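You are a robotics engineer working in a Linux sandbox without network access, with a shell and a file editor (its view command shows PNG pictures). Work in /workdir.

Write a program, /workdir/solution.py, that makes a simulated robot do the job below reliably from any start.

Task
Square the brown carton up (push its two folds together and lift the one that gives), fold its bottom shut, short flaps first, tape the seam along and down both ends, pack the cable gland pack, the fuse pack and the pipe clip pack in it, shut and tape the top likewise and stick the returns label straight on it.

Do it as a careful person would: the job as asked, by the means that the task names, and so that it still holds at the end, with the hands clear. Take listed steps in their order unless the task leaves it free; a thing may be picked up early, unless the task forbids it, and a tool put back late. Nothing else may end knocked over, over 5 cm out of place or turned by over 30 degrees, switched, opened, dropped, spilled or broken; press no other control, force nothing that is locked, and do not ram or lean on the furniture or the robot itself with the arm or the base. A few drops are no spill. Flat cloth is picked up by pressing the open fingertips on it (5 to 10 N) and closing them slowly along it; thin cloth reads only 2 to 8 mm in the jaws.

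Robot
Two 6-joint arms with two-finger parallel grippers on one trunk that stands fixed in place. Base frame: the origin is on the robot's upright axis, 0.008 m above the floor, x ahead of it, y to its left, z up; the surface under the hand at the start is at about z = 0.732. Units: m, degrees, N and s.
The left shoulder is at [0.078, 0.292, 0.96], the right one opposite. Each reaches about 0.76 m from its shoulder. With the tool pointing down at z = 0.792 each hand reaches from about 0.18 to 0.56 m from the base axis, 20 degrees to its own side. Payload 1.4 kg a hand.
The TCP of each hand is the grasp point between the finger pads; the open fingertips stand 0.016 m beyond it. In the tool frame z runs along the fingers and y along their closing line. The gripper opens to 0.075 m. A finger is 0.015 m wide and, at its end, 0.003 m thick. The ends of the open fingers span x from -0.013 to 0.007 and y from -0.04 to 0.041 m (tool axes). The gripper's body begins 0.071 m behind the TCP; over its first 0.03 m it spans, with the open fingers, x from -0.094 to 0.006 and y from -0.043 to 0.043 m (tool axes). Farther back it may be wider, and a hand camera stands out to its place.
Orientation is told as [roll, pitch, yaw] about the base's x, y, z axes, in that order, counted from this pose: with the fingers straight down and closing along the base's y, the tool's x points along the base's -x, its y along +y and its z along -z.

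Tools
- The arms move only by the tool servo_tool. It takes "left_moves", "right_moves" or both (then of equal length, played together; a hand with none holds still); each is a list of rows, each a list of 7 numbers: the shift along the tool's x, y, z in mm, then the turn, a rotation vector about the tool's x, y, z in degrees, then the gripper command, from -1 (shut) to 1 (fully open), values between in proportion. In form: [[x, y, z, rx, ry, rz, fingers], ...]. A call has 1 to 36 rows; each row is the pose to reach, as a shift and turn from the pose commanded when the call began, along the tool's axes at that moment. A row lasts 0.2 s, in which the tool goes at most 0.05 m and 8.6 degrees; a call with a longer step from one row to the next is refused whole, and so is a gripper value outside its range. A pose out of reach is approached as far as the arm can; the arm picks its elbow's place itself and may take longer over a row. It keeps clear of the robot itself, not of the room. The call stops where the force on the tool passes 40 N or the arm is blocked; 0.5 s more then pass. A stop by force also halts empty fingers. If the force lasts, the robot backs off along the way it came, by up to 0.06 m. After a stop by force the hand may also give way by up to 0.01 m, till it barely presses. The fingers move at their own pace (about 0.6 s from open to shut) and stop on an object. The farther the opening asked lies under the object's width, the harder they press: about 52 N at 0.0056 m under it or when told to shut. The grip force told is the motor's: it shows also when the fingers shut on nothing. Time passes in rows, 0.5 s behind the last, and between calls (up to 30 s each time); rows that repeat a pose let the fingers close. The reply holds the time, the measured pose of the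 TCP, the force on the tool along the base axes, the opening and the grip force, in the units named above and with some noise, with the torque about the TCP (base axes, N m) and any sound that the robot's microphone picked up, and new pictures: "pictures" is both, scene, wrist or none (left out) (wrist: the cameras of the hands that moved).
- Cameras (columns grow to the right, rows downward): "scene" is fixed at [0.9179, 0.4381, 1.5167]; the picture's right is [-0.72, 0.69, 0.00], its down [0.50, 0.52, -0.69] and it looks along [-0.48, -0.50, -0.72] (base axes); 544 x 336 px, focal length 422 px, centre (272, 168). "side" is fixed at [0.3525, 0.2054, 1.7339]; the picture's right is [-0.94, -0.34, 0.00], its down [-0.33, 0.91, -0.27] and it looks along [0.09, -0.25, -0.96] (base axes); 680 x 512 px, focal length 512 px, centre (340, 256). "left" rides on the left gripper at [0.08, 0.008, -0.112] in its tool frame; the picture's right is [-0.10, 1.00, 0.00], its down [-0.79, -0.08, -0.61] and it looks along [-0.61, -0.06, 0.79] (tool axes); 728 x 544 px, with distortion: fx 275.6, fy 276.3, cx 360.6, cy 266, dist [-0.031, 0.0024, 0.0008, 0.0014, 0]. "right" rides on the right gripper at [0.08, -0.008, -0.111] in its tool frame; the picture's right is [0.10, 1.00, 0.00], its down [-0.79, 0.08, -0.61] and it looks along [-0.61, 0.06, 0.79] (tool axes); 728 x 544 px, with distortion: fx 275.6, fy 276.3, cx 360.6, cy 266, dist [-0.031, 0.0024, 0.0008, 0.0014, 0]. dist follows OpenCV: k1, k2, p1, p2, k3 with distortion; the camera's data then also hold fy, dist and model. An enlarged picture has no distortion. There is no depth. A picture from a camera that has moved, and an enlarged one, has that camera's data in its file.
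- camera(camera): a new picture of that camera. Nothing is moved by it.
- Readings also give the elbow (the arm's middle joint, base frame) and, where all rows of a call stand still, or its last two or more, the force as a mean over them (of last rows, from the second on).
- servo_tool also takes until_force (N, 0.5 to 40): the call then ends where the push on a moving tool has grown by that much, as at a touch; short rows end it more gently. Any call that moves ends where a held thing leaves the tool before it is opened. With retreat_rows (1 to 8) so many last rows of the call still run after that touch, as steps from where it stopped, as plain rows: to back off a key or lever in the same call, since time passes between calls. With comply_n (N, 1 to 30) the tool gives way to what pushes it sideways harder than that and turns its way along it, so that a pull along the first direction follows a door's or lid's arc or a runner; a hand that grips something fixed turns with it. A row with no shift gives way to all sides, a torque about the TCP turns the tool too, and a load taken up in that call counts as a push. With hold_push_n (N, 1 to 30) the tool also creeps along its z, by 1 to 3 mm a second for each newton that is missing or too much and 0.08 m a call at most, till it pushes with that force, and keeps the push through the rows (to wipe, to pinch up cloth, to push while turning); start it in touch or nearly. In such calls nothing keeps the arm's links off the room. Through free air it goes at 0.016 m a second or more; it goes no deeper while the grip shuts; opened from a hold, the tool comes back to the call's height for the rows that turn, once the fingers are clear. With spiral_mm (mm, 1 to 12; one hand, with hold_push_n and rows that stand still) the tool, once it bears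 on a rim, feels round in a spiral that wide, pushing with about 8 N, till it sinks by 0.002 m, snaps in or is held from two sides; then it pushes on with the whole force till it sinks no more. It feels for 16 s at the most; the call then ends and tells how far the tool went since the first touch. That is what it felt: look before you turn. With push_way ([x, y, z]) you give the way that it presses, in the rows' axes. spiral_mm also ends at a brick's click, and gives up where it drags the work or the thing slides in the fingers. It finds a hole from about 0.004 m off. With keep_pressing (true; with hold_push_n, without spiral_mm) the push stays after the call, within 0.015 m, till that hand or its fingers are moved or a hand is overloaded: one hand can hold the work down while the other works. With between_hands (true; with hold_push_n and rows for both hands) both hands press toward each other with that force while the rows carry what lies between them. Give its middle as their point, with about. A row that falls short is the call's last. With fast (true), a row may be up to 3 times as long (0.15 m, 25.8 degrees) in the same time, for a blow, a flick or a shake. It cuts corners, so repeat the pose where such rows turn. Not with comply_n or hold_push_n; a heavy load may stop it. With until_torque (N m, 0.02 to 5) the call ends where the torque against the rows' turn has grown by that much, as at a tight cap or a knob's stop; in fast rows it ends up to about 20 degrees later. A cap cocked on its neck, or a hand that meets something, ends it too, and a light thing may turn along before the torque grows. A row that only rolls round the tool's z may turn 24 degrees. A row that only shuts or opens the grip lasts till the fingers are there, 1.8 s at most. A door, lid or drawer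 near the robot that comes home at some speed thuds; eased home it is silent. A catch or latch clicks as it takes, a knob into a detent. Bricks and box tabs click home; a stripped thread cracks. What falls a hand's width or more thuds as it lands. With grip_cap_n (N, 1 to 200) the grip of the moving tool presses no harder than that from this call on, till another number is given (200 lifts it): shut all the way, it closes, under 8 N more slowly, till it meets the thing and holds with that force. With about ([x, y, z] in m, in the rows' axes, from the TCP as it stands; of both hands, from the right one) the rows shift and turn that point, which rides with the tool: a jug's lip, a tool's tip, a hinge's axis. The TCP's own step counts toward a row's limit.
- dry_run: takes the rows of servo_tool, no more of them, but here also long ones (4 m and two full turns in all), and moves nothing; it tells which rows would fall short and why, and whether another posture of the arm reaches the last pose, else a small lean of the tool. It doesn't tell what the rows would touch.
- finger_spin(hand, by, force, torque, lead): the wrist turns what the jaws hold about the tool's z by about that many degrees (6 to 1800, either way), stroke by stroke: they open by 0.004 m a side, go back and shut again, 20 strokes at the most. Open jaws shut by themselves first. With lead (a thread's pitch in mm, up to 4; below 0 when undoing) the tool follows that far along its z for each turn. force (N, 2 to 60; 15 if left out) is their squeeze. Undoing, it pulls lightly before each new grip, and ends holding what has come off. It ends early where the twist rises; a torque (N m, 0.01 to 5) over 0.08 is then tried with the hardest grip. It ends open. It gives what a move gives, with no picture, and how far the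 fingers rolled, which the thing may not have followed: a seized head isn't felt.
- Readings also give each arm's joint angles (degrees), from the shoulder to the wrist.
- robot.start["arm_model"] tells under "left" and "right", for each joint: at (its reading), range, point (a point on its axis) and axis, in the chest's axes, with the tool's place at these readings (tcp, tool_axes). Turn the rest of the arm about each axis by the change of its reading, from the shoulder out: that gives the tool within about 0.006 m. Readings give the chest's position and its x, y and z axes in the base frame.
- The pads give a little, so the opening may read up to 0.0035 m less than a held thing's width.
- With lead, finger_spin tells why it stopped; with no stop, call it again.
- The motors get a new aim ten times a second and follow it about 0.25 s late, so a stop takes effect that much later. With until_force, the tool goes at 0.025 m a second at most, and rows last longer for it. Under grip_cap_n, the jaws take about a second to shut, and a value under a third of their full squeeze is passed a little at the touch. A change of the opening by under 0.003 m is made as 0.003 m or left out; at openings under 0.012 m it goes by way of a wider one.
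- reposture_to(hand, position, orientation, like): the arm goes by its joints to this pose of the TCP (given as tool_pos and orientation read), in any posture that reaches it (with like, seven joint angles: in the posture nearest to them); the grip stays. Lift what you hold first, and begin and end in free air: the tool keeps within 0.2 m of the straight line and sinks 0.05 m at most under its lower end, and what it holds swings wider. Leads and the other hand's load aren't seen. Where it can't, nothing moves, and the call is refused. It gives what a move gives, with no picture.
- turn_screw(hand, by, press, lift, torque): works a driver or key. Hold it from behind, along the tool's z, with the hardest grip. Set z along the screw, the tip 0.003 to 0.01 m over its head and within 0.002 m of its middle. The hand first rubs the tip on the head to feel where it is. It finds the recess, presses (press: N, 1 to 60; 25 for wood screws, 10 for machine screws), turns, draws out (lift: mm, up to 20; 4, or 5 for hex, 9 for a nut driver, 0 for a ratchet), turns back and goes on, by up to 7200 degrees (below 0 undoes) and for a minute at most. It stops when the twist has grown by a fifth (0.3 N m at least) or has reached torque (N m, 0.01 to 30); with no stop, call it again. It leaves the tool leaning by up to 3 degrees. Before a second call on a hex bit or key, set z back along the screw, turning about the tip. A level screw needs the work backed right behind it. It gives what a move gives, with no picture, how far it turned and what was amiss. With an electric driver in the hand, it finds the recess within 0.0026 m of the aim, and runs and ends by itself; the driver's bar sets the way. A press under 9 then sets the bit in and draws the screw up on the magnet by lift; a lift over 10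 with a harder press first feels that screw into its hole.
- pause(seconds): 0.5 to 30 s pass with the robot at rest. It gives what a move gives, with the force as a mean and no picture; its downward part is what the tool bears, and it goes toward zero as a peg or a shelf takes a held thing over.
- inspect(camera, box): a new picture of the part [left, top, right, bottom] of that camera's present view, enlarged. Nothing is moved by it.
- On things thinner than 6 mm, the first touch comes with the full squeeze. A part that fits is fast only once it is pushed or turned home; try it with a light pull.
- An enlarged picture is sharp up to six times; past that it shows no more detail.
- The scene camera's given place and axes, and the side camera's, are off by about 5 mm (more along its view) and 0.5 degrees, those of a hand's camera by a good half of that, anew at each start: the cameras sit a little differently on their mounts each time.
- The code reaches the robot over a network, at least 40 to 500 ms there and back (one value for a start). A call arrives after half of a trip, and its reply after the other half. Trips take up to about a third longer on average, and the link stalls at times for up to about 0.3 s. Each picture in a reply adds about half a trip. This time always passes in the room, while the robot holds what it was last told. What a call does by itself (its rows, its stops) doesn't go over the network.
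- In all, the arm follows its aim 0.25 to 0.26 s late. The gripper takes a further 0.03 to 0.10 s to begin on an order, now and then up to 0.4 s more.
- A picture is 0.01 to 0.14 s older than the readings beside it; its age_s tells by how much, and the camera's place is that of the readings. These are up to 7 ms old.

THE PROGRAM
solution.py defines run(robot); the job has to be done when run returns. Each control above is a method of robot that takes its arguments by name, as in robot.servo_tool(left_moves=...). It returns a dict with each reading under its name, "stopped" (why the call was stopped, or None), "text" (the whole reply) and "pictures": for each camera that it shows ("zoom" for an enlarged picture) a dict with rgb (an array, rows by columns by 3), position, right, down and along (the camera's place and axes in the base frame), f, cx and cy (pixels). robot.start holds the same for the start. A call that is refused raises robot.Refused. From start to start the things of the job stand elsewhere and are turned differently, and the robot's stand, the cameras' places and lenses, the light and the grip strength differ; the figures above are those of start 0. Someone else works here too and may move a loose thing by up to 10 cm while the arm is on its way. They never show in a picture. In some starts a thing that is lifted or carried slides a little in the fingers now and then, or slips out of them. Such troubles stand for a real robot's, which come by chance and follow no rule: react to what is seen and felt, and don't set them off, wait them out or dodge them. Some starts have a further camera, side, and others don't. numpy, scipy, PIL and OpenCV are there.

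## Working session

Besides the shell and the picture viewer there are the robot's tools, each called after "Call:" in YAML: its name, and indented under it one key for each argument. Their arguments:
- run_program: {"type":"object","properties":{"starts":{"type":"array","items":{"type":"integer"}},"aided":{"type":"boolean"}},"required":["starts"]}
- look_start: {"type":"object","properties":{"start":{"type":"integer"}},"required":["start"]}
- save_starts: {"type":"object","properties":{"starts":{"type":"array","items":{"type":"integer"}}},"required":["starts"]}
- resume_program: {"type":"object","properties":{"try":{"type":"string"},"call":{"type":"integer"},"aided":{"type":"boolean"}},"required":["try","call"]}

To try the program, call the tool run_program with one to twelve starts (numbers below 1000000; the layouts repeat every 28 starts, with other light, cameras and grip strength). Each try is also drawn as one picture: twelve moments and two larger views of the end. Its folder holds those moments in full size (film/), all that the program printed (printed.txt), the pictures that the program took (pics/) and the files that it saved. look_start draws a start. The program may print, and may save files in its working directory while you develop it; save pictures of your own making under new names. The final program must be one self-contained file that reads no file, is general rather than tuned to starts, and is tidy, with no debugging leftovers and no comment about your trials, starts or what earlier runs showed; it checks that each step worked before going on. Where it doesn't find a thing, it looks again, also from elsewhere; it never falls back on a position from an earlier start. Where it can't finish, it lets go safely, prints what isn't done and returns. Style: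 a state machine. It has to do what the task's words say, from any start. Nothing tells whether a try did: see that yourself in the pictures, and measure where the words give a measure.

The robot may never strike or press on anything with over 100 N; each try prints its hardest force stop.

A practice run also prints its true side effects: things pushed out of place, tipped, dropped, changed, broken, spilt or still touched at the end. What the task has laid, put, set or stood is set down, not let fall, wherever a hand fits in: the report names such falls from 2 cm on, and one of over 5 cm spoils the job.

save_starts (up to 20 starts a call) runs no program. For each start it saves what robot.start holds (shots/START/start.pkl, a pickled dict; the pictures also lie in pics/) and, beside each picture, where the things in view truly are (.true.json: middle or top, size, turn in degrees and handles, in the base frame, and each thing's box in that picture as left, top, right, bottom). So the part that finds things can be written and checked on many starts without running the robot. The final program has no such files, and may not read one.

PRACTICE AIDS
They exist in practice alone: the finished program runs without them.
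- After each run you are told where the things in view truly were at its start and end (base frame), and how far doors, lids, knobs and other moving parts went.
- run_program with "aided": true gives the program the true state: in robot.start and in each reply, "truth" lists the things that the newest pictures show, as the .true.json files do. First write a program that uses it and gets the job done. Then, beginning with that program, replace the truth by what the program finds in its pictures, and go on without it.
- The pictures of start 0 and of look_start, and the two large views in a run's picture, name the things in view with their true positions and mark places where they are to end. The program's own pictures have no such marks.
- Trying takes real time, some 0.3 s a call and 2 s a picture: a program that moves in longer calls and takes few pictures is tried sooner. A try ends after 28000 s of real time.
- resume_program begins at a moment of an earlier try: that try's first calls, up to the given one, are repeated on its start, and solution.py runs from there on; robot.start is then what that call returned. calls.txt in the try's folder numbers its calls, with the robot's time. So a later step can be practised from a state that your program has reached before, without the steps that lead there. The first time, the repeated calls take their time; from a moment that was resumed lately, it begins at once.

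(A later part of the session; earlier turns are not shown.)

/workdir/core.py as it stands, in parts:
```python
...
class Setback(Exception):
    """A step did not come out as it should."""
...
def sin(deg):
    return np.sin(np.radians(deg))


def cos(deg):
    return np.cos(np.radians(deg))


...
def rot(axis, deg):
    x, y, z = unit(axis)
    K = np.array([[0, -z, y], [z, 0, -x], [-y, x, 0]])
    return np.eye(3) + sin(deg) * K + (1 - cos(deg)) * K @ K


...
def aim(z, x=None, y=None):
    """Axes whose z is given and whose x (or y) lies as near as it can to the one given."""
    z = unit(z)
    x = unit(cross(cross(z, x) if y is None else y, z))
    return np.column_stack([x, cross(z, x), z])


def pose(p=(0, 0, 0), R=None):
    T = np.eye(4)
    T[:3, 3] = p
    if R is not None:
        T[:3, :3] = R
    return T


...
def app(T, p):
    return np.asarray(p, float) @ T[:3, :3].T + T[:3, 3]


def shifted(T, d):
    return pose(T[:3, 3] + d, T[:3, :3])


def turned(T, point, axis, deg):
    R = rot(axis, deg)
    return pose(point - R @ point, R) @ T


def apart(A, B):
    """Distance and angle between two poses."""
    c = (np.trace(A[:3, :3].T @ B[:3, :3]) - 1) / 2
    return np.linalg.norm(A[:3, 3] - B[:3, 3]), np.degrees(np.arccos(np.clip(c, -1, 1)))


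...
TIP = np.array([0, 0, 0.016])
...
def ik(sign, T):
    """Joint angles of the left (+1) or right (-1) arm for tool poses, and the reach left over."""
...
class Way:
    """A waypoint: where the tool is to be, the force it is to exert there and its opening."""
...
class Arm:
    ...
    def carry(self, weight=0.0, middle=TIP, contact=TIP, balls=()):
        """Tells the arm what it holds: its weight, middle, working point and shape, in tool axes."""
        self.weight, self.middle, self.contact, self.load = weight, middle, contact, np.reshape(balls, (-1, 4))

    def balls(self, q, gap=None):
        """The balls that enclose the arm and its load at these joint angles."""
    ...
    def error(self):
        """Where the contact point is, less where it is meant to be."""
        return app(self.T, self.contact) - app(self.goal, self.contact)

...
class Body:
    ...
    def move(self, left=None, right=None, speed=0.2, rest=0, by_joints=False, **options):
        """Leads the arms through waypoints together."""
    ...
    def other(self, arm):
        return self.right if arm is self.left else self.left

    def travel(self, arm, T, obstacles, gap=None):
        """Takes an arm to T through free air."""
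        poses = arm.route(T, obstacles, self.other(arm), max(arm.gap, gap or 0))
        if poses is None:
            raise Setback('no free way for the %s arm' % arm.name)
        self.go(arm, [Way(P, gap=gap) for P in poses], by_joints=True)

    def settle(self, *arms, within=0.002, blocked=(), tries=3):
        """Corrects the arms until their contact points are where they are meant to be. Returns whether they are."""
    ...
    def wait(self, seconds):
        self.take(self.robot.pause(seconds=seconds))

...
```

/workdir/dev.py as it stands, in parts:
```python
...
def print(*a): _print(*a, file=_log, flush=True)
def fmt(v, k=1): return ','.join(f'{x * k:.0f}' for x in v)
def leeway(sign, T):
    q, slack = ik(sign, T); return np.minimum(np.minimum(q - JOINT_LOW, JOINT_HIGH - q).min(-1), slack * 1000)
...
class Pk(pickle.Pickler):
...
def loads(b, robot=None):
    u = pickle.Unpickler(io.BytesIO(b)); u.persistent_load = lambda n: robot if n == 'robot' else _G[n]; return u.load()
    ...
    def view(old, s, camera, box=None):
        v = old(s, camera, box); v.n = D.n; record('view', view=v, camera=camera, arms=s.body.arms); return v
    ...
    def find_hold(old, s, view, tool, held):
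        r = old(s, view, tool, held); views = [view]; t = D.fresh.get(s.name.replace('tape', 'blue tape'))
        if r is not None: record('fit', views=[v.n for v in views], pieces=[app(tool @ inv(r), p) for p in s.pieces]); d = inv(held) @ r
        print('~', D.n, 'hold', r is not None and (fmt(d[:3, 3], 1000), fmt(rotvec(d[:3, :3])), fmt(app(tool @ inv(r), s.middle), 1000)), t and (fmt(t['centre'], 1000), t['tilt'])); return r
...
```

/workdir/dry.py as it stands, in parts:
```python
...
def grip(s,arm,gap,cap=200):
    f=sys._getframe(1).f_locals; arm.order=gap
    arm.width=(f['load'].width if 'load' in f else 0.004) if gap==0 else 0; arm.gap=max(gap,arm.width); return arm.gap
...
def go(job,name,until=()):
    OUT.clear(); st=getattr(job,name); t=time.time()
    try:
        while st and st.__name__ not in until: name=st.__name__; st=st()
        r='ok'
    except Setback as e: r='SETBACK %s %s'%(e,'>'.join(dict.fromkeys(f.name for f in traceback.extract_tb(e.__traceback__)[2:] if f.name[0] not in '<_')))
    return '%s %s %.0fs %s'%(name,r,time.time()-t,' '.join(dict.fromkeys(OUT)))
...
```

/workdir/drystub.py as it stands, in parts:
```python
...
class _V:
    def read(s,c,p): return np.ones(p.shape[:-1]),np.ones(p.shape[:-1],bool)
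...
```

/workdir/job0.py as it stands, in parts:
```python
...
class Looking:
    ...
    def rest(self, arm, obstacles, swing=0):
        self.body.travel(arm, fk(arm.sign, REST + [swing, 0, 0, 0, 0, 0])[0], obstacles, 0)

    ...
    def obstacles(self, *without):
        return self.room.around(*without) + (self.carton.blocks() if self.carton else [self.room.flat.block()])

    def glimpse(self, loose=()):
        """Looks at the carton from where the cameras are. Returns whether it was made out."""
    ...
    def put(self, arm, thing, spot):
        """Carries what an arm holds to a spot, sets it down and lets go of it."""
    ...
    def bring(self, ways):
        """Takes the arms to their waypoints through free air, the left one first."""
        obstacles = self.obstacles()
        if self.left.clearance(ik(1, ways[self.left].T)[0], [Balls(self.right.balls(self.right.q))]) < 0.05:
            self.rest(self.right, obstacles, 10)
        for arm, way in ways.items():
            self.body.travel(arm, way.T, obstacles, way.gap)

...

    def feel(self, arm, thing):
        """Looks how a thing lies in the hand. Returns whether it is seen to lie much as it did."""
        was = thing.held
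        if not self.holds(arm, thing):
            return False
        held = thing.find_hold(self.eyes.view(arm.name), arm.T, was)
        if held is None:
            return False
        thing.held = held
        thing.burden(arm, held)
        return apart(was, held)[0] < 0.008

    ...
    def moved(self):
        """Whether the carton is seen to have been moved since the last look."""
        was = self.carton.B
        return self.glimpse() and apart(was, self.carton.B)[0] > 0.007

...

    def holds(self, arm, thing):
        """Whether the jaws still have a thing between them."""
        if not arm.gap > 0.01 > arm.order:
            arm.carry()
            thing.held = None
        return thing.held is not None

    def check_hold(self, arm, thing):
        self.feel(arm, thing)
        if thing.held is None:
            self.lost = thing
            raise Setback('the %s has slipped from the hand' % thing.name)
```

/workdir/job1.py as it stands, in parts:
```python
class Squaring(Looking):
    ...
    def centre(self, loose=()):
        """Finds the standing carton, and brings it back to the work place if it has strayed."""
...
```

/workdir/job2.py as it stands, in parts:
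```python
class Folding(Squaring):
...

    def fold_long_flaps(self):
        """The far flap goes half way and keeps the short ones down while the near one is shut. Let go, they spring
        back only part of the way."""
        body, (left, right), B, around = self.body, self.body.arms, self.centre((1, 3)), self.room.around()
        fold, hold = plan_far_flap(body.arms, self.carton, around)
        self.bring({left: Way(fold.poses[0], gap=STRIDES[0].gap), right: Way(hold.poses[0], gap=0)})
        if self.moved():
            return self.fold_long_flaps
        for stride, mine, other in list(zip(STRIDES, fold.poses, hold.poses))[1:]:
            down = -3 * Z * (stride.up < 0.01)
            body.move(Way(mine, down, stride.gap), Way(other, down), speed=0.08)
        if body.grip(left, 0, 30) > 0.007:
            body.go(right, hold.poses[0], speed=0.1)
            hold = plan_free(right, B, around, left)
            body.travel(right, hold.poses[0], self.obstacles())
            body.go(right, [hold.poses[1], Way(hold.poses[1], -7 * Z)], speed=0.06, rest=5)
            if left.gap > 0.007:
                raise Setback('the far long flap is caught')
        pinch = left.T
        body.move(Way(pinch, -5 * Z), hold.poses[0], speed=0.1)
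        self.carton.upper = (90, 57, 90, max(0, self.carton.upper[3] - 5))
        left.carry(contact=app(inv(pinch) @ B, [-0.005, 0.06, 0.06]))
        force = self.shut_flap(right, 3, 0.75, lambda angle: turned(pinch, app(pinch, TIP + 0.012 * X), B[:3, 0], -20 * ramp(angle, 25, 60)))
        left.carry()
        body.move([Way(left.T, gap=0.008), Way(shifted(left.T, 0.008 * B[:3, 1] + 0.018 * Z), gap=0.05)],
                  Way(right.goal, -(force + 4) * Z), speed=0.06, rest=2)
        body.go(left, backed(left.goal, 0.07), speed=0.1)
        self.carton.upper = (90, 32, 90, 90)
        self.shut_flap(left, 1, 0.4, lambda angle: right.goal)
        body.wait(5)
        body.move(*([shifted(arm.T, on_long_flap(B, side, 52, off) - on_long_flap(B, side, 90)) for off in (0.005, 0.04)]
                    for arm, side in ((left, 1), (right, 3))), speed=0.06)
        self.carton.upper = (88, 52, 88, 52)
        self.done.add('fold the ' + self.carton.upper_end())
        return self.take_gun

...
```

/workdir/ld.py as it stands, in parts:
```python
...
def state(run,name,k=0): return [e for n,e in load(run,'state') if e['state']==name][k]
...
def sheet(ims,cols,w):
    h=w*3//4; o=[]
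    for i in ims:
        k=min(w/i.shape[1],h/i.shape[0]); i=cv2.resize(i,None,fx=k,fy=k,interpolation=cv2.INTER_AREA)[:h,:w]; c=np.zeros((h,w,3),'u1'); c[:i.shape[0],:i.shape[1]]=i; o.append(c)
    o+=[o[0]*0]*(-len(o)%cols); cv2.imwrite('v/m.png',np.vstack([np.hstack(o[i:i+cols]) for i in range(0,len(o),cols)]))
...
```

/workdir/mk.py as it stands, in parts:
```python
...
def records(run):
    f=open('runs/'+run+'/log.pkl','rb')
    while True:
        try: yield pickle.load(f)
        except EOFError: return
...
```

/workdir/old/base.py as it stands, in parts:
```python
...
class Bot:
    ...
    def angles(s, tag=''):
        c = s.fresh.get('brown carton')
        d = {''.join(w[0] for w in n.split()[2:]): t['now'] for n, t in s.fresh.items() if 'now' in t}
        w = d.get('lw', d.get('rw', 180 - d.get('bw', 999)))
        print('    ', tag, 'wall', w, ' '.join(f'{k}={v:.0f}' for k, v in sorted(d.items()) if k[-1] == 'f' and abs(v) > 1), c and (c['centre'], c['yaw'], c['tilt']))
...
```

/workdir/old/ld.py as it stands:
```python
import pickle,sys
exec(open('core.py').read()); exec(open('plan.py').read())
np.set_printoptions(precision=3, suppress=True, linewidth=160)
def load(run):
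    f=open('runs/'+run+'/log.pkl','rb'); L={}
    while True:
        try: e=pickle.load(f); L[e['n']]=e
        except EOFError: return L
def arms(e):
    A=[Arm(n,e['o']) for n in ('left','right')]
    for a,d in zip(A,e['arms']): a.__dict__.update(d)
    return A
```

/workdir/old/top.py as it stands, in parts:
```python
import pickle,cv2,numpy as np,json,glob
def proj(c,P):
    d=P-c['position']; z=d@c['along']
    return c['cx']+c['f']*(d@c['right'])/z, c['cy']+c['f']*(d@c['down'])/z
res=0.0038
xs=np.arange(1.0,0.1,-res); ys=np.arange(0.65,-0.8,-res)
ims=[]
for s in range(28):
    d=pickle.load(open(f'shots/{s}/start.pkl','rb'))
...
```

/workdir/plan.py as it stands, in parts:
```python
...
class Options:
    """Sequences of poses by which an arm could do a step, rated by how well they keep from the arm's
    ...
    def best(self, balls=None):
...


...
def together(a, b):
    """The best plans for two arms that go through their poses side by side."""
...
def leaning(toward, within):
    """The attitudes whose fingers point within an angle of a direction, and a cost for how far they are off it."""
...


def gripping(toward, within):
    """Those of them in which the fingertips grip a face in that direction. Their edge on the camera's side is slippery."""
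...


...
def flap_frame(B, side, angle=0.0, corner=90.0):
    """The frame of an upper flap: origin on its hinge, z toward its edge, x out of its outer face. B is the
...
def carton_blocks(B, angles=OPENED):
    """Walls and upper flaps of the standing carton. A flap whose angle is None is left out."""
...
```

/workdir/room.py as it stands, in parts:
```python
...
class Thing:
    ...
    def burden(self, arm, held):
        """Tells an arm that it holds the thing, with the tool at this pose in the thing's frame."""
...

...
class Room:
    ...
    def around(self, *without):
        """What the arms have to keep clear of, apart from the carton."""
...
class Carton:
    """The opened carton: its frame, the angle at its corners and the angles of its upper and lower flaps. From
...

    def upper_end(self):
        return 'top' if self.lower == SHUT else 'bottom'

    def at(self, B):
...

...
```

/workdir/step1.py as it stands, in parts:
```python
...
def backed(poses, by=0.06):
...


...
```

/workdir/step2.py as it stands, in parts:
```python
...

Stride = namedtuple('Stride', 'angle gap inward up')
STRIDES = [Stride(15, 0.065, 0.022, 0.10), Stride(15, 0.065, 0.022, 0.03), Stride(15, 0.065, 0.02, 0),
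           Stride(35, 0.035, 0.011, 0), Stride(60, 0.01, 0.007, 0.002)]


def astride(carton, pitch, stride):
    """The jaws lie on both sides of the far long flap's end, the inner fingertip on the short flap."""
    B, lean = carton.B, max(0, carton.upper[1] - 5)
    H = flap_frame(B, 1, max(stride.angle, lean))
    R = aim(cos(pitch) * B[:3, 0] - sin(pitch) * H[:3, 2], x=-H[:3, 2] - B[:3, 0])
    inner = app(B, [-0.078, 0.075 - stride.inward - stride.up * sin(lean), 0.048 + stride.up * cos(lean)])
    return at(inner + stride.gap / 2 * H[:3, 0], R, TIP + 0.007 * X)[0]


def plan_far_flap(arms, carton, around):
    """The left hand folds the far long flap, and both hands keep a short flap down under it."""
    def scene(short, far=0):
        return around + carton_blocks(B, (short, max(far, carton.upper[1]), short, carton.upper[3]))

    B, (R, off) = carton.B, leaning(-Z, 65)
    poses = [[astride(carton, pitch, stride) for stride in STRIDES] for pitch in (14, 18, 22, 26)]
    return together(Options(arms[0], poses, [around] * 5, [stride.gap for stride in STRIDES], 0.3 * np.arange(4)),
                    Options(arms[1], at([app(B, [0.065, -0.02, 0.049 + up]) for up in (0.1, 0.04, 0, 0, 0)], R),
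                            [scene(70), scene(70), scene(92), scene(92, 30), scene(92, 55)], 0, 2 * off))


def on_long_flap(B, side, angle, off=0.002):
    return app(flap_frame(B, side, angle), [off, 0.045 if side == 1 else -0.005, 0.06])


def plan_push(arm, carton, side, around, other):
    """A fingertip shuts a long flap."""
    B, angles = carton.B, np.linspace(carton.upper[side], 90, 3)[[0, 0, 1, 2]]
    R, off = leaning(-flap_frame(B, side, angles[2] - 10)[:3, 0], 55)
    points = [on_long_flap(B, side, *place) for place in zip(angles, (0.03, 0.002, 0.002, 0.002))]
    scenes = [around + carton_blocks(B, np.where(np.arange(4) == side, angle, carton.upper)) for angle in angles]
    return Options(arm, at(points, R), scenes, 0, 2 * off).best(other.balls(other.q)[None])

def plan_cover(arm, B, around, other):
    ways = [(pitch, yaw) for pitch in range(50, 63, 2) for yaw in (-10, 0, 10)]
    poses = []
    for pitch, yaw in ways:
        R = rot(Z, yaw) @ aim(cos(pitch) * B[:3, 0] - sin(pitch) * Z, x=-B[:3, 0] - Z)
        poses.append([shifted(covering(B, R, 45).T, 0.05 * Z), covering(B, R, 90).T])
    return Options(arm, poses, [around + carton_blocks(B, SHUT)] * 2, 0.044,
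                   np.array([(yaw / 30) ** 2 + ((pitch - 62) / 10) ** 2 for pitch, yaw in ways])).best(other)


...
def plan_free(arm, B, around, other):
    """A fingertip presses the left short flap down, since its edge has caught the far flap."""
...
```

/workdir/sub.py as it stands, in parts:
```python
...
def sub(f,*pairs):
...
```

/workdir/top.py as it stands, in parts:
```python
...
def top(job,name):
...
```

View /workdir/v/m.png

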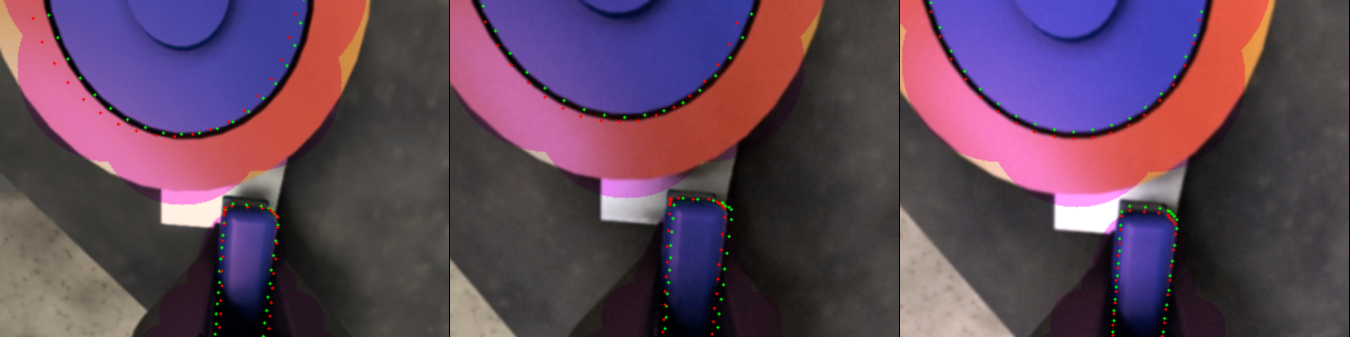

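```bash
cd /workdir && cat > t.py <<'E'
from sub import *
put('job0.py','''    def feel(self, arm, thing):
        """Looks how a thing lies in the hand, if it is still there. Returns whether it is seen to lie much as it did."""
        was, thing.held = thing.held, None
        arm.carry()
        if not arm.gap > 0.01 > arm.order:
            return False
        seen = thing.find_hold(self.eyes.view(arm.name), arm.T, was)
        thing.held = was if seen is None else seen
        thing.burden(arm, thing.held)
        return seen is not None and apart(was, seen)[0] < 0.008
''')
s=open('job0.py').read(); a=s.index('    def holds('); b=s.index('    def check_hold'); open('job0.py','w').write(s[:a]+s[b:])
E
python3 t.py; ./lg 104_68 54 110 eF | cut -c1-2600; cat lay2.py top.py
```

```text
58 slide l-1,1,-1 F0,-1,-7 r1,-2,-1 F0,0,-9 w2 @386,-84,744 y-67 t0 | 59 l25,-4,-0 F1,0,-4 r20,-11,-1 F2,0,-7 @466,-110,744 y-102 | 60 l-3,1,-2 F0,1,2 r0,-2,-1 F0,0,3 y-101 | ~ 64 carton True 4 share 0.91 ('463,-111', -101) ('481,-36,740', -101.0) | = 64 square 146s wall 2  @466,-110,744 y-101 t0 | ~ 70 carton True 4 share 0.92 ('463,-110', -101) ('481,-36,740', -101.0) | 71 squeeze l-1,1,-0 F0,0,-1 r-1,-1,-1 F0,0,-0 | 72 l-2,2,-3 F0,0,-4 r-3,-2,-4 F0,1,-4 | 73 l-5,-4,-3 F-1,-8,-6 r-6,10,-2 F2,7,-5 @466,-106,744 y-102 | 74 l-6,-6,-2 F-2,-12,-7 r-6,11,-1 F3,11,-6 | 75 l-37,-69,2 F0,0,2 r-5,61,21 F0,0,2 @447,-180,744 y-98 | 76 l-52,-102,14 F0,0,1 r-9,88,37 F0,1,1 @447,-182,744 | 77 l-51,-102,15 F0,1,1 r-17,79,31 F-1,-1,1 | 78 l-41,-83,7 F0,1,-0 r-17,64,19 F0,-1,0 | 79 l-37,-70,7 F1,1,-2 r-14,48,13 F0,0,0 @448,-171,744 y-99 | 80 l-26,-51,6 F1,1,-3 r-11,29,6 F0,1,-1 @453,-152,744 y-101 | 81 l-19,-35,6 F1,2,-3 r-8,17,0 F0,0,1 @456,-138,744 y-102 | 82 l-14,-25,6 F1,1,-2 r-5,9,-2 F1,1,0 @460,-128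,744 y-103 | 83 l-10,-22,9 F0,0,1 r-2,10,3 F0,1,-0 | 84 l-11,-20,9 F0,0,0 r-3,11,3 F0,1,0 | 85 l-11,-20,9 F-1,0,1 r-2,12,6 F0,1,0 | 86 l-12,-20,10 F0,0,1 r-4,13,8 F1,1,0 | 88 l-8,-13,6 F0,0,-0 r-5,7,-1 F0,-1,0 | 89 l-4,-8,9 F1,0,-2 r-4,3,-3 F0,0,-0 @460,-129,744 | 90 l-3,-7,9 F0,0,-3 r-2,1,-2 F-1,-1,1 | 91 l-3,-13,14 F1,2,-3 r1,0,2 F0,0,1 @460,-128,744 | 92 let_go l-4,-4,-0 F0,2,1 r1,0,-2 F-1,-1,1 @460,-118,744 y-102 | ~ 96 carton 0.0 4 share 0.38 467,-90,822 y-101.5 c90 0,0,0,0 | ~ 101 carton 0.0 4 share 0.25 467,-90,822 y-101.5 c90 0,0,0,0 | ~ 106 carton 0.0 4 share 0.27 467,-90,822 y-101.5 c90 0,0,0,0 | !SETBACK 106 the carton is not as it should be ['square:1863', 'locate:1688'] | square: the carton is not as it should be | 107 come_away l-1,2,2 F0,-1,-0 r1,0,-1 F-1,0,0 | 108 retrace l-1,2,2 F0,-1,-0 r1,0,-1 F-1,0,0 | = 110 arrange 184s wall 2  @460,-118,744 y-102 t0 | = 110 stand 184s wall 2  @460,-118,744 y-102 t0
exec(open('ld.py').read()); import tr,copy as cp
L=loads(open('lay_old.pkl','rb').read())
def moved(b,D):
    r=loads(dumps(b)); r.edge=D@r.edge
    for t in [r.flat,r.gun,r.label,r.leaflet]+r.packs: t.T=D@t.T
    return r
for s in [v[1] for k in range(28) for v in tr.variants(k) if v[1]>27]:
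    b=L[s%28]; D=place(exact(tr.tr(s)),b.z)@inv(b.flat.T); a=heading(D[:,0]); L[s]=r=moved(b,D)
    P=np.array([t.T[:2,3] for t in [r.flat,r.gun,r.label]+r.packs])
    print(s,round(a),fmt(np.linalg.solve(np.eye(2)-D[:2,:2],D[:2,3]) if abs(a)>5 else D[:2,3],1000),'mean',fmt(P.mean(0),100),'edge %.0f/%.0f'%(-100*r.inset([0,0,0]),heading(r.edge[:,0])),'gun',fmt(r.gun.T[:2,3],100),round(heading(r.gun.T[:,0])))
print(' '.join('%d:%s e%.0f/%.0f'%(s,fmt(np.mean([t.T[:2,3] for t in [r.flat,r.gun,r.label]+r.packs],0),100),-100*r.inset([0,0,0]),heading(r.edge[:,0])) for s,r in L.items() if s<28))
open('lay.pkl','wb').write(dumps(L))
import sys; A=sys.argv[1:]; sys.argv=sys.argv[:1]
exec(open('dry.py').read())
def top(job,name):
    r=job.room; im=np.full((330,440,3),255,'u1'); px=lambda p:np.int32(np.stack([220-300*np.array(p)[...,1],320-300*np.array(p)[...,0]],-1))
    def poly(p,c,fill=False):
        h=cv2.convexHull(px(p).reshape(-1,2)); cv2.fillConvexPoly(im,h,c) if fill else cv2.polylines(im,[h],True,c)
    poly(app(r.edge,cuboid((.7,3,0),(.35,0,0))),(225,225,225),True)
    for t,c in zip([r.flat,r.gun,r.label,r.leaflet]+r.packs,[(110,150,190),(200,100,0),(60,60,60),(170,170,170),(0,200,220),(0,0,220),(0,160,0)]): poly(app(t.T,cuboid(t.size,t.middle)),c,True)
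    poly(app(r.label.T,r.label.pieces[0]),(0,0,0))
    for s in (1,-1): cv2.circle(im,px([.078,s*.292]),4,(0,0,0),-1); cv2.circle(im,px([.078,s*.292]),180,(200,200,255))
    W=plan_place(r); poly(app(W,cuboid((.228,.158,0))),(255,0,255))
    with suppress(Setback): poly(app(plan_layout(job.body.arms,r,W)[0][-1],cuboid((.37,.25,0))),(0,100,0))
    cv2.putText(im,name,(5,20),0,.7,(0,0,0),2); return im
if __name__=='__main__': sheet([top(fresh(int(a)),a) for a in A],3,440)
```

```bash
cd /workdir && for r in runs/094_* runs/104_*; do echo -n "${r#runs/}: "; grep -m7 " squeeze " $r/log.txt | awk 'NR==2||NR>=4{printf "l%s r%s w%s | ", $6,$15,$22}'; echo; done | sed 's/_start/_/'; ./lg 104_71 225 240 eF | cut -c1-900
```

```text
094_56: l-5,2,-4 r-0,-0,-2 w2 | l-9,-6,-0 r-5,10,-0 w2 | l-9,-7,-0 r-4,13,5 w2 | l-9,-9,0 r-5,22,16 w20 | l-9,-8,1 r-5,17,12 w23 | 
094_57: 
094_58: l-2,3,-5 r-0,-2,-2 w2 | l-8,-9,-2 r-3,9,-1 w2 | l-8,-9,-2 r0,10,5 w2 | l-11,-12,-3 r3,21,19 w22 | l-10,-11,-3 r2,14,12 w23 | 
094_59: l-3,4,-5 r-1,-1,-2 w2 | l-13,-7,-2 r-6,10,-2 w2 | l-13,-8,-2 r-5,12,2 w2 | l-15,-11,-3 r0,23,15 w20 | l-14,-10,-2 r1,17,11 w24 | 
094_60: l-2,2,-5 r-1,-1,-2 w2 | l-6,-7,-3 r-7,10,-0 w2 | l-6,-8,-3 r-4,12,6 w4 | l-7,-10,-3 r-4,24,21 w22 | l-7,-9,-2 r-4,18,16 w25 | 
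094_61: 
094_62: l-5,4,-9 r-0,-1,-4 w2 | l-11,-8,-7 r-1,7,-1 w2 | l-11,-9,-7 r2,10,7 w9 | l-12,-12,-7 r5,19,20 w22 | l-12,-11,-7 r3,15,17 w25 | 
094_64: l-2,1,-4 r-2,-0,-3 w2 | l4,-6,-0 r-9,6,-1 w2 | l5,-7,-0 r-9,8,2 w2 | l6,-8,0 r-10,17,13 w19 | l6,-8,0 r-9,12,11 w23 | 
104_65: l-1,0,-3 r-1,0,-3 w2 | l1,-5,-2 r-7,9,-1 w2 | l1,-6,-2 r-8,13,6 w12 | l2,-7,-2 r-10,22,19 w21 | l2,-7,-1 r-9,18,18 w26 | 
104_66: 
104_67: l-5,1,-3 r-2,-1,-3 w2 | l-11,-10,-2 r-3,6,-1 w2 | l-12,-10,-2 r0,9,5 w2 | l-12,-13,-1 r3,18,15 w20 | l-11,-12,-1 r3,15,17 w25 | 
104_68: l-2,2,-3 r-3,-2,-4 w2 | l-6,-6,-2 r-6,11,-1 w2 | l-37,-69,2 r-5,61,21 w2 | l-52,-102,14 r-9,88,37 w2 | l-51,-102,15 r-17,79,31 w2 | 
104_69: l-2,1,-6 r-1,-2,-0 w2 | l-8,-8,-4 r1,7,1 w2 | l-8,-8,-4 r3,9,6 w2 | l-9,-11,-3 r4,12,10 w4 | l-9,-10,-3 r1,12,8 w21 | 
104_70: l-3,2,-4 r0,-2,-1 w2 | l-9,-5,-2 r-2,9,1 w2 | l-9,-6,-2 r-2,13,6 w11 | l-11,-8,-2 r-1,21,18 w20 | l-10,-8,-1 r-2,16,15 w24 | 
104_71: l-0,1,-2 r-1,1,-3 w2 | l-1,-13,1 r-1,17,4 w2 | l-2,-13,1 r-2,19,9 w2 | l-2,-15,1 r-3,22,12 w2 | l-2,-15,1 r-6,14,7 w2 | 
104_72: l-1,1,-5 r-2,-2,-1 w2 | l-6,-3,-3 r-8,16,0 w2 | l-6,-4,-3 r-5,17,5 w6 | l-7,-7,-2 r-2,24,12 w18 | l-6,-6,-2 r-4,18,6 w20 | 
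226 squeeze l0,0,-0 F0,-1,-1 r-1,2,-2 F0,0,0 w2 @339,-100,756 y-102 t0 | 227 l0,1,-2 F0,-1,-5 r-1,1,-3 F0,-1,-2 | 228 l0,-5,0 F-2,-8,-7 r-1,10,2 F1,8,-7 @339,-97,756 | 229 l-1,-13,1 F-3,-10,-6 r-1,17,4 F1,9,-5 @337,-104,756 y-103 | 230 l-2,-13,1 F-3,-12,-6 r-2,19,9 F2,10,1 @336,-104,768 t4 | 231 l-2,-15,1 F-4,-18,-6 r-3,22,12 F4,16,1 @336,-102,774 t6 | 232 l-2,-15,1 F-4,-17,-5 r-6,14,7 F4,14,3 @336,-102,777 | 233 l-2,-14,1 F-3,-13,-5 r-7,6,0 F4,12,2 @336,-102,784 t8 | 234 l-1,-12,1 F-2,-10,-2 r-7,-5,-6 F4,12,1 @338,-100,790 t10 | 235 l-1,-13,1 F-3,-10,-6 r-2,11,1 F2,8,2 @338,-103,774 y-102 t6 | 236 l-3,-14,1 F-2,-7,-1 r-1,14,4 F1,8,-3 @336,-106,756 t0 | 237 l-5,-6,-2 F1,3,3 r-4,2,-1 F0,-2,2 | 238 let_go l-4,0,-3 F0,1,3 r-2,1,1 F0,-2,3 | !SETBACK 238 the carton has not opened ['square:1856'] | square: the carton has not opened | 239 come_away l-3,0,-3 F0,1,3 r-2,1,1 F0,-2,3 | 240 retrace 
```

```bash
cd /workdir && cat > t.py <<'E'
exec(open('ld.py').read())
ims=[]
for run in ('104_start66','104_start69','104_start71'):
    V=[(n,loads(b)) for k,n,b in mk.records(run) if k=='view' and 6<n<=8]
    for n,e in V: 
        if e['camera']=='scene': ims.append(e['view'].rgb.clip(0,255).astype('u1')[...,::-1])
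    print(run,[e['camera'] for n,e in V])
import top
top.__dict__['x']=0
for run in ('104_start66','104_start69','104_start71'):
    ims.append(top.top(top.state(run,'arrange')['job'],run[-2:]))
sheet(ims,3,500)
E
python3 t.py
```

```text
104_start66 ['scene', 'side']
104_start69 ['scene', 'side']
104_start71 ['scene', 'side']
```

View /workdir/v/m.png

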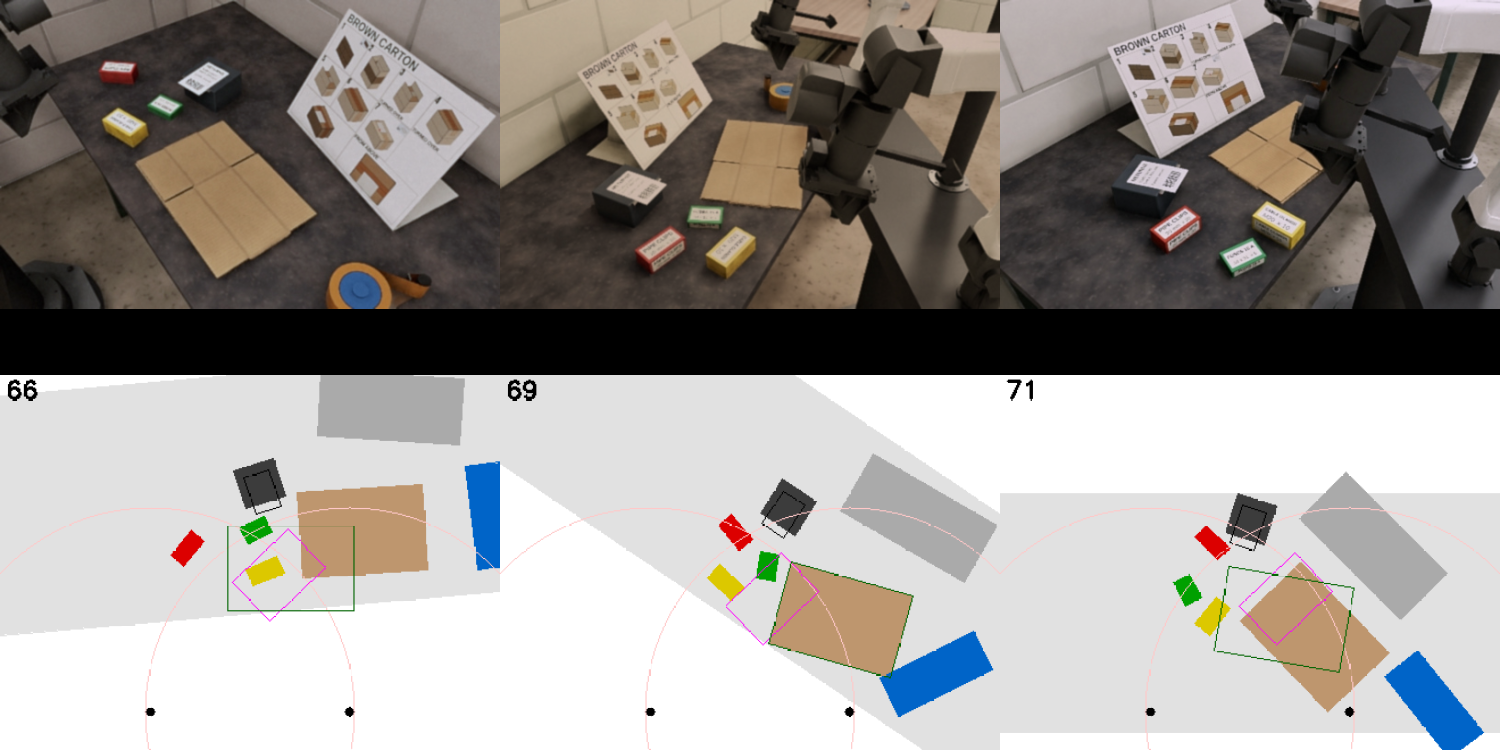

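```bash
cd /workdir && ./lg 104_72 217 245 eF | cut -c1-2300; echo; ./lg 104_70 232 266 eF | cut -c1-2600
```

```text
217 fold_short_flaps l-3,1,-1 F-1,1,2 r-2,1,1 F-1,-1,4 w87 lb69 rb70 @420,-86,876 y-46 t90 | = 217 fold_long_flaps 293s wall 87 lbf=69 rbf=70 @420,-86,876 y-46 t90 | ~ 221 carton 0.768370607028754 4 share 0.77 414,-88,875 y-45.3 c88 68,-1,68,-0 | ~ 227 carton 0.8717948717948718 4 share 0.87 414,-87,875 y-44.6 c87 68,-1,68,-0 | 228 fold_long_flaps l0,1,-3 F0,0,-0 r0,0,-1 F0,0,1 | 229 l-2,1,-5 F3,-2,-4 r-6,1,-6 F2,0,-4 w88 lb97 rb97 | 230 l2,4,-3 F-6,3,-0 r-6,0,-5 F2,0,-5 w87 bb10 | 231 l1,4,-0 F-5,2,-0 r-5,0,-5 F2,0,-5 bb45 lb89 rb96 @420,-92,876 y-44 | 232 grip l0,3,-4 F-6,3,0 bb55 lb90 rb97 @420,-91,877 | 233 fold_long_flaps l-1,1,-1 F-1,1,-5 r-3,-1,-2 F0,0,0 rb96 @420,-92,878 | ~ 237 carton 0.8467336683417085 3 share 0.85 414,-93,875 y-43.3 c87 90,57,90,0 rb89 @420,-92,879 | 238 shut_flap r-1,0,-2 F2,1,-2 @420,-92,878 | 239 l-2,-2,-1 F-2,0,-5 r1,2,1 F2,2,-1 fb7 | 240 l-3,-2,-1 F-3,-1,-5 r1,1,-0 F3,3,-0 fb10 | 241 l-2,-2,-1 F-5,-1,-4 r3,2,2 F5,5,-2 fb15 @422,-91,878 | 242 l-1,-1,-1 F-4,-3,-5 r0,0,-1 F5,5,-2 bt3 fb18 @424,-89,878 y-43 | 243 l3,4,-2 F-3,-5,-5 r-3,-5,-8 F5,6,-4 bb51 bt5 @432,-84,879 y-41 t91 | 244 l8,10,-4 F-4,-8,-5 r-11,-16,-27 F6,8,-3 bb46 bt8 lb89 @443,-75,876 y-37 t90 | !SETBACK 244 a long flap is caught ['fold_long_flaps:1991', 'shut_flap:2032'] | fold_long_flaps: a long flap is caught | 245 come_away l14,22,2 F-1,-3,-0 r-9,-13,-19 F1,2,2 bb44 fb10 lb88 @445,-68,877 y-36

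~ 235 carton 0.8370672097759674 3 share 0.84 429,-87,865 y-45.6 c87 90,57,90,0 w87 bb56 lb90 rb89 @436,-84,865 y-45 t90 | 236 shut_flap r1,0,-2 F1,1,-0 | 237 settle r1,-1,2 F-1,-1,1 @436,-83,865 | 238 shut_flap l-3,0,-1 F-1,-1,-5 r2,0,2 F1,1,0 fb7 | 239 l-3,0,-1 F-2,-1,-5 r2,0,2 F2,2,0 bb57 fb10 @438,-82,865 | 240 l-2,0,-1 F-3,-3,-5 r3,-1,3 F5,5,-2 fb15 @439,-82,865 y-44 | 241 l-1,2,-2 F-3,-4,-5 r0,-3,-2 F5,5,-2 bt3 fb17 @442,-78,866 y-43 | 242 l3,6,-2 F-3,-6,-5 r-1,-6,-8 F6,6,-3 bb53 bt5 fb20 @448,-74,866 y-42 | 243 l-1,-1,-3 F-3,-8,-6 r-3,-8,-16 F6,7,-4 bb47 bt3 fb50 lb89 @446,-78,864 y-43 | 244 l3,5,-4 F2,-5,-6 r-4,-8,-8 F5,5,-7 bb40 bt4 fb49 rb88 @448,-75,863 y-42 | 245 l7,11,-5 F1,-3,-5 r-4,-9,-4 F5,5,-8 bt7 fb65 @452,-71,863 y-41 | 246 l10,16,-5 F-1,-2,-5 r-4,-11,-3 F5,5,-8 bb39 bt9 fb85 lb90 rb89 @456,-66,862 y-40 | 247 l9,14,-5 F-1,-1,-4 r5,-1,5 F1,1,-5 w88 bt8 fb88 rb90 @454,-68,863 | 248 fold_long_flaps l-1,1,-1 F4,-2,-2 r3,-1,2 F0,1,-9 bb32 fb90 ft5 @450,-74,863 | 249 l0,1,0 F-3,2,1 | ~ 253 carton 0.7253012048192771 3 share 0.73 442,-76,865 y-41.0 c87 90,32,90,90 | 254 shut_flap l3,2,-2 F0,-1,-1 | 255 settle l0,2,-2 F-1,-1,-1 | 256 shut_flap l0,1,-2 F-1,-3,-2 r4,0,2 F0,1,-8 bb41 ft7 @448,-76,863 | 257 l-4,-2,-4 F-2,-3,-3 r4,2,2 F1,1,-8 bb50 ft8 @446,-77,863 | 258 l-5,-3,-3 F-2,-2,-3 r4,2,1 F0,0,-7 bb54 @444,-79,863 | 259 l-5,-5,-3 F-2,-2,-4 r4,2,1 F0,0,-7 bb63 | 260 l-5,-3,0 F-1,-2,-6 r4,2,1 F0,0,-8 bb69 | 261 l-3,-2,10 F0,-3,-9 r4,1,1 F0,0,-8 | 262 l-3,-1,14 F1,-4,-13 r4,1,0 F0,0,-8 @444,-80,863 | 263 l-2,0,18 F1,-4,-16 r4,1,0 F0,0,-8 | 264 l-1,2,18 F1,-5,-20 r4,1,0 F0,0,-8 | 265 l-1,4,15 F1,-6,-23 r4,0,0 F0,0,-8 | !SETBACK 265 a long flap is caught ['fold_long_flaps:1997', 'shut_flap:2032'] | fold_long_flaps: a long flap is caught | 266 come_away l3,0,21 F1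,-5,-8 r7,1,4 F-1,0,-1 bb68 ft4 @446,-82,863
```

```bash
cd /workdir && mkdir -p old/v104 && cp core.py plan.py see.py room.py step?.py job?.py old/v104/ && cat > t.py <<'E'
from sub import *
s=open('step2.py').read()
a=s.index("Stride = namedtuple"); b=s.index("def plan_cover")
s=s[:a]+'''Stride = namedtuple('Stride', 'angle gap inward up')
STRIDES = [Stride(15, 0.065, 0.022, 0.10), Stride(15, 0.065, 0.022, 0.03), Stride(15, 0.065, 0.02, 0),
           Stride(35, 0.035, 0.011, 0), Stride(60, 0.01, 0.007, 0.002), Stride(60, 0.01, 0.019, 0.011)]


def astride(carton, side, pitch):
    """The jaws lie on both sides of a long flap's left end, the inner fingertip on the short flap, and roll inward
    as they close. Pinching the flap, they then turn on about its hinge, turn back and draw off."""
    B, lean, poses = carton.B, max(0, carton.upper[side] - 5), []
    for angle, gap, inward, up in STRIDES:
        H = flap_frame(B, side, max(angle, lean))
        R = aim(cos(pitch) * B[:3, 0] - sin(pitch) * H[:3, 2], x=-H[:3, 2] - B[:3, 0])
        rise = lean * (gap > 0.05)
        inner = app(B, [-0.078, (2 - side) * (0.075 - inward - up * sin(rise)), 0.048 + up * cos(rise)])
        poses.append(at(inner + gap / 2 * H[:3, 0], R, TIP + 0.007 * X)[0])
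    poses += [turned(poses[-1], H[:3, 3], H[:3, 1], 60 - angle) for angle in (85, 44)]
    return poses + [backed(poses[-1], 0.06)]


def plan_long_flap(arms, carton, side, around):
    """The left hand folds a long flap. A right fingertip keeps the other short flap down."""
    def scene(short, long=0):
        upper = [short, carton.upper[1], short, carton.upper[3]]
        upper[side] = max(long, upper[side])
        return around + carton_blocks(B, upper)

    B, (R, off) = carton.B, leaning(-Z, 65)
    fold = Options(arms[0], [astride(carton, side, pitch) for pitch in (14, 18, 22, 26)], [around] * 9,
                   [stride.gap for stride in STRIDES] + [0, 0.02, 0.02], 0.3 * np.arange(4))
    if carton.upper[4 - side] > 25:
        return fold.best(), None
    points = [app(B, [0.065, 0.02 * (side - 2), 0.049 + up]) for up in (0.1, 0.04, 0, 0, 0, 0, 0.1, 0.1, 0.1)]
    return together(fold, Options(arms[1], at(points, R), [scene(70), scene(70), scene(92), scene(92, 30)] + [scene(92, 55)] * 5, 0, 2 * off))


'''+s[b:]
open('step2.py','w').write(s)
put('step2.py','''def plan_free(arm, carton, side, around, other):
    """A fingertip presses the left short flap down, since its edge has caught the long flap."""
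    R, off = leaning(-Z, 50)
    upper = [88, carton.upper[1], None, carton.upper[3]]
    upper[side] = 30
    return Options(arm, at([app(carton.B, [-0.048, 0.025 * (side - 2), z]) for z in (0.15, 0.047)], R),
                   [around + carton_blocks(carton.B, upper)] * 2, 0, off).best(other.balls(other.q)[None])
''')
s=open('job2.py').read(); s=s[:s.index("    def fold_long_flaps")]+'''    def fold_long_flaps(self):
        """One long flap at a time is folded nearly shut. Let go, it springs back only half way. The first one is that
        toward which the right short flap is askew, so that it keeps this one down."""
        body, (left, right), B, around = self.body, self.body.arms, self.centre((1, 3)), self.room.around()
        carton = self.carton
        side = next((side for side in ((1, 3) if carton.corner < 90 else (3, 1)) if carton.upper[side] < 36), None)
        if side is None:
            self.done.add('fold the ' + carton.upper_end())
            return self.take_gun
        fold, hold = plan_long_flap(body.arms, carton, side, around)
        if not hold:
            self.rest(right, self.obstacles(), 10)
        self.bring({left: Way(fold.poses[0], gap=STRIDES[0].gap), **({right: Way(hold.poses[0], gap=0)} if hold else {})})
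        if self.moved():
            return self.fold_long_flaps
        for k, stride in enumerate(STRIDES[1:], 1):
            down = -Z * (k > 1)
            body.move(Way(fold.poses[k], (3 if hold else 5) * down, stride.gap), hold and Way(hold.poses[k], 3 * down), speed=0.08)
        if body.grip(left, 0, 40) > 0.007:
            raise Setback('a long flap is caught')
        body.move(Way(left.goal, -5 * Z), hold and hold.poses[0], speed=0.1)
        body.go(left, Way(fold.poses[-3], -5 * Z), speed=0.05)
        body.wait(8)
        body.go(left, fold.poses[-2], speed=0.05)
        body.grip(left, 0.02)
        body.go(left, fold.poses[-1], speed=0.08)
        carton.upper = np.where(np.arange(4) == side, 44, [86, carton.upper[1], 86, carton.upper[3]])
        return self.fold_long_flaps
'''
open('job2.py','w').write(s)
E
python3 t.py; python3 dry.py 104_start72 fold_long_flaps; python3 mk.py until=start_tape 104_start72 fold_long_flaps
```

```text
fold_long_flaps SETBACK the left arm cannot reach plan_long_flap 4s st1:1.3
resume 104_start72 217
```

```bash
cd /workdir && cat > t.py <<'E'
exec(open('ld.py').read())
for z in (0.865,0.79):
  for side in (1,3):
    c=Carton(pose((0.435,-0.09,z),rot(Z,-46)))
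    for pitch in (18,26):
        P=np.array(astride(c,side,pitch)); q=ik(1,P)[0]
        print(z,side,pitch,leeway(1,P).round(),fmt(q[2]),'|',fmt(q[6]))
E
python3 t.py
```

```text
0.865 1 18 [49. 39. 36. 33. 22. 25.  0. 32. 21.] 35,9,139,-41,84,-18 | 55,35,144,-88,117,-84
0.865 1 26 [58. 47. 43. 39. 33. 36.  5. 39. 30.] 37,7,132,-24,88,-17 | 59,36,139,-83,128,-84
0.865 3 18 [49. 39. 36. 33. 22. 25.  0. 32. 21.] 57,9,139,-41,96,18 | 37,35,144,-88,63,84
0.865 3 26 [58. 47. 43. 39. 33. 36.  5. 39. 30.] 56,8,132,-24,92,18 | 34,36,139,-83,52,84
0.79 1 18 [ 38.  32.  27.  19.   2.   5. -15.  16.  13.] 35,25,143,-61,84,-18 | 55,56,139,-103,117,-84
0.79 1 26 [46. 39. 37. 35. 15. 18. -9. 32. 23.] 37,21,138,-44,88,-17 | 59,55,134,-97,128,-84
0.79 3 18 [ 38.  33.  27.  19.   2.   5. -15.  16.  13.] 57,25,143,-61,96,18 | 37,56,139,-103,63,84
0.79 3 26 [46. 39. 37. 35. 15. 17. -9. 32. 23.] 56,21,138,-44,92,18 | 34,55,134,-97,52,84
```

```bash
cd /workdir && cat > t.py <<'E'
from sub import *
sub('step2.py',", Stride(60, 0.01, 0.019, 0.011)]","]")
put('step2.py','''def astride(carton, side, pitch, most):
    """The jaws lie on both sides of a long flap's left end, the inner fingertip on the short flap, and roll inward
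    as they close. Pinching the flap, they turn on about its hinge as far as the wrist goes, and draw off."""
    B, lean, poses = carton.B, max(0, carton.upper[side] - 5), []
    for angle, gap, inward, up in STRIDES:
        H = flap_frame(B, side, max(angle, lean))
        R = aim(cos(pitch) * B[:3, 0] - sin(pitch) * H[:3, 2], x=-H[:3, 2] - B[:3, 0])
        inner = app(B, [-0.078, (2 - side) * (0.075 - inward - up * sin(lean)), 0.048 + up * cos(lean)])
        poses.append(at(inner + gap / 2 * H[:3, 0], R, TIP + 0.007 * X)[0])
    poses.append(turned(poses[-1], inner, H[:3, 1], 60 - most))
    return poses + [shifted(backed(poses[-1]), 0.006 * Z)]


def plan_long_flap(arms, carton, side, around):
    """The left hand folds a long flap. Unless the other one does so, a right fingertip keeps the right short flap down."""
    def scene(short, long=0):
        return around + carton_blocks(carton.B, carton.with_flaps({0: short, 2: short, side: max(long, carton.upper[side])}))

    ways = np.array([(pitch, most) for pitch in (18, 22, 26) for most in (62, 66, 70)])
    fold = Options(arms[0], [astride(carton, side, *way) for way in ways], [around] * 7,
                   [stride.gap for stride in STRIDES] + [0.014] * 2, ways @ [0.07, -0.15] + 10)
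    if carton.upper[4 - side] > 40:
        return fold.best(), None
    R, off = leaning(-Z, 65)
    points = app(carton.B, [(0.065, 0.02 * (side - 2), 0.049 + up) for up in (0.1, 0.04, 0, 0, 0, 0.1, 0.1)])
    return together(fold, Options(arms[1], at(points, R), [scene(70), scene(70), scene(92), scene(92, 30)] + [scene(92, 55)] * 3, 0, 2 * off))


def plan_push(arm, carton, side, around, other):
    """A fingertip comes down on a long flap that the other hand holds folded, and shuts it."""
    B, stages = carton.B, ((60, 0.03), (60, 0.006), (66, 0.002), (78, 0.002), (90, 0.002), (52, 0.005), (52, 0.04))
    R, off = gripping(-flap_frame(B, side, 75)[:3, 0], 50)
    points = [app(flap_frame(B, side, angle), [out, 0, 0.058]) + 0.015 * B[:3, 0] for angle, out in stages]
    scenes = [around + carton_blocks(B, carton.with_flaps({side: angle})) for angle, _ in stages]
    return Options(arm, at(points, R), scenes, 0, 2 * off).best(other.balls(other.q)[None])


def plan_free(arm, carton, side, around, other):
    """A fingertip presses the left short flap down, since its edge has caught the long flap."""
    R, off = leaning(-Z, 50)
    return Options(arm, at(app(carton.B, [(-0.048, 0.025 * (side - 2), z) for z in (0.15, 0.047)]), R),
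                   [around + carton_blocks(carton.B, carton.with_flaps({0: 88, 2: None, side: 30}))] * 2, 0, off).best(other.balls(other.q)[None])
''')
sub('room.py','''    def upper_end(self):''','''    def with_flaps(self, angles):
        """The angles of the upper flaps, with some of them changed."""
        return [angles.get(side, angle) for side, angle in enumerate(self.upper)]

    def upper_end(self):''')
s=open('job2.py').read(); s=s[:s.index("    def fold_long_flaps")]+'''    def fold_long_flap(self):
        """The left hand folds a long flap between its jaws, since a push would tip the light carton over."""
        body, (left, right), around = self.body, self.body.arms, self.room.around()
        self.centre((1, 3))
        side = next((side for side in (1, 3) if self.carton.upper[side] < 42), None)
        if side is None:
            self.done.add('fold the ' + self.carton.upper_end())
            return self.take_gun
        fold, hold = plan_long_flap(body.arms, self.carton, side, around)
        if not hold:
            self.rest(right, self.obstacles(), 10)
        self.bring({left: Way(fold.poses[0], gap=STRIDES[0].gap), **({right: Way(hold.poses[0], gap=0)} if hold else {})})
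        if self.moved():
            return self.fold_long_flap
        for k, stride in enumerate(STRIDES[1:], 1):
            down = -Z * (k > 1)
            body.move(Way(fold.poses[k], (3 if hold else 5) * down, stride.gap), hold and Way(hold.poses[k], 3 * down), speed=0.08)
        if body.grip(left, 0, 30) > 0.007:
            raise Setback('a long flap is caught')
        body.move(Way(fold.poses[-2], -5 * Z), hold and hold.poses[0], speed=0.1)
        self.carton.upper = self.carton.with_flaps({0: 88, 2: 88, side: 62})
        self.shut_flap(side, fold.poses[-1])
        return self.fold_long_flap

    def shut_flap(self, side, away):
        """A right fingertip takes the flap over from the left hand and holds it shut for a while. Let go, it springs
        back only part of the way."""
        body, (left, right), around = self.body, self.body.arms, self.room.around()
        body.travel(right, plan_push(right, self.carton, side, around, left).poses[0],
                    around + carton_blocks(self.carton.B, self.carton.upper), 0)
        self.glimpse()
        B, poses = self.carton.B, plan_push(right, self.carton, side, around, left).poses
        body.travel(right, poses[0], around + carton_blocks(B, self.carton.upper), 0)
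        body.go(right, poses[1], speed=0.06)
        body.settle(right, tries=1)
        body.move(Way(left.goal, gap=0.014), Way(poses[2], -4 * flap_frame(B, side, 72)[:3, 0]), speed=0.04, rest=2)
        body.go(left, away, speed=0.06)
        for T, angle, force in zip(poses[3:], (80, 90), (5, 8)):
            body.go(right, Way(T, -force * flap_frame(B, side, angle)[:3, 0]), speed=0.05, rest=1)
        if np.linalg.norm(right.error()) > 0.02:
            raise Setback('a long flap does not shut')
        body.wait(6)
        body.go(right, list(poses[5:]), speed=0.06)
        self.carton.upper = self.carton.with_flaps({side: 52})
'''
open('job2.py','w').write(s.replace('fold_long_flaps','fold_long_flap'))
sub('job9.py','fold_long_flaps','fold_long_flap')
E
python3 t.py; python3 dry.py 104_start72 fold_long_flaps fold_long_flap; python3 mk.py until=start_tape 104_start72 fold_long_flaps as=fold_long_flap
```

```text
check_label ok 7s st1:1.3
resume 104_start72 217
```

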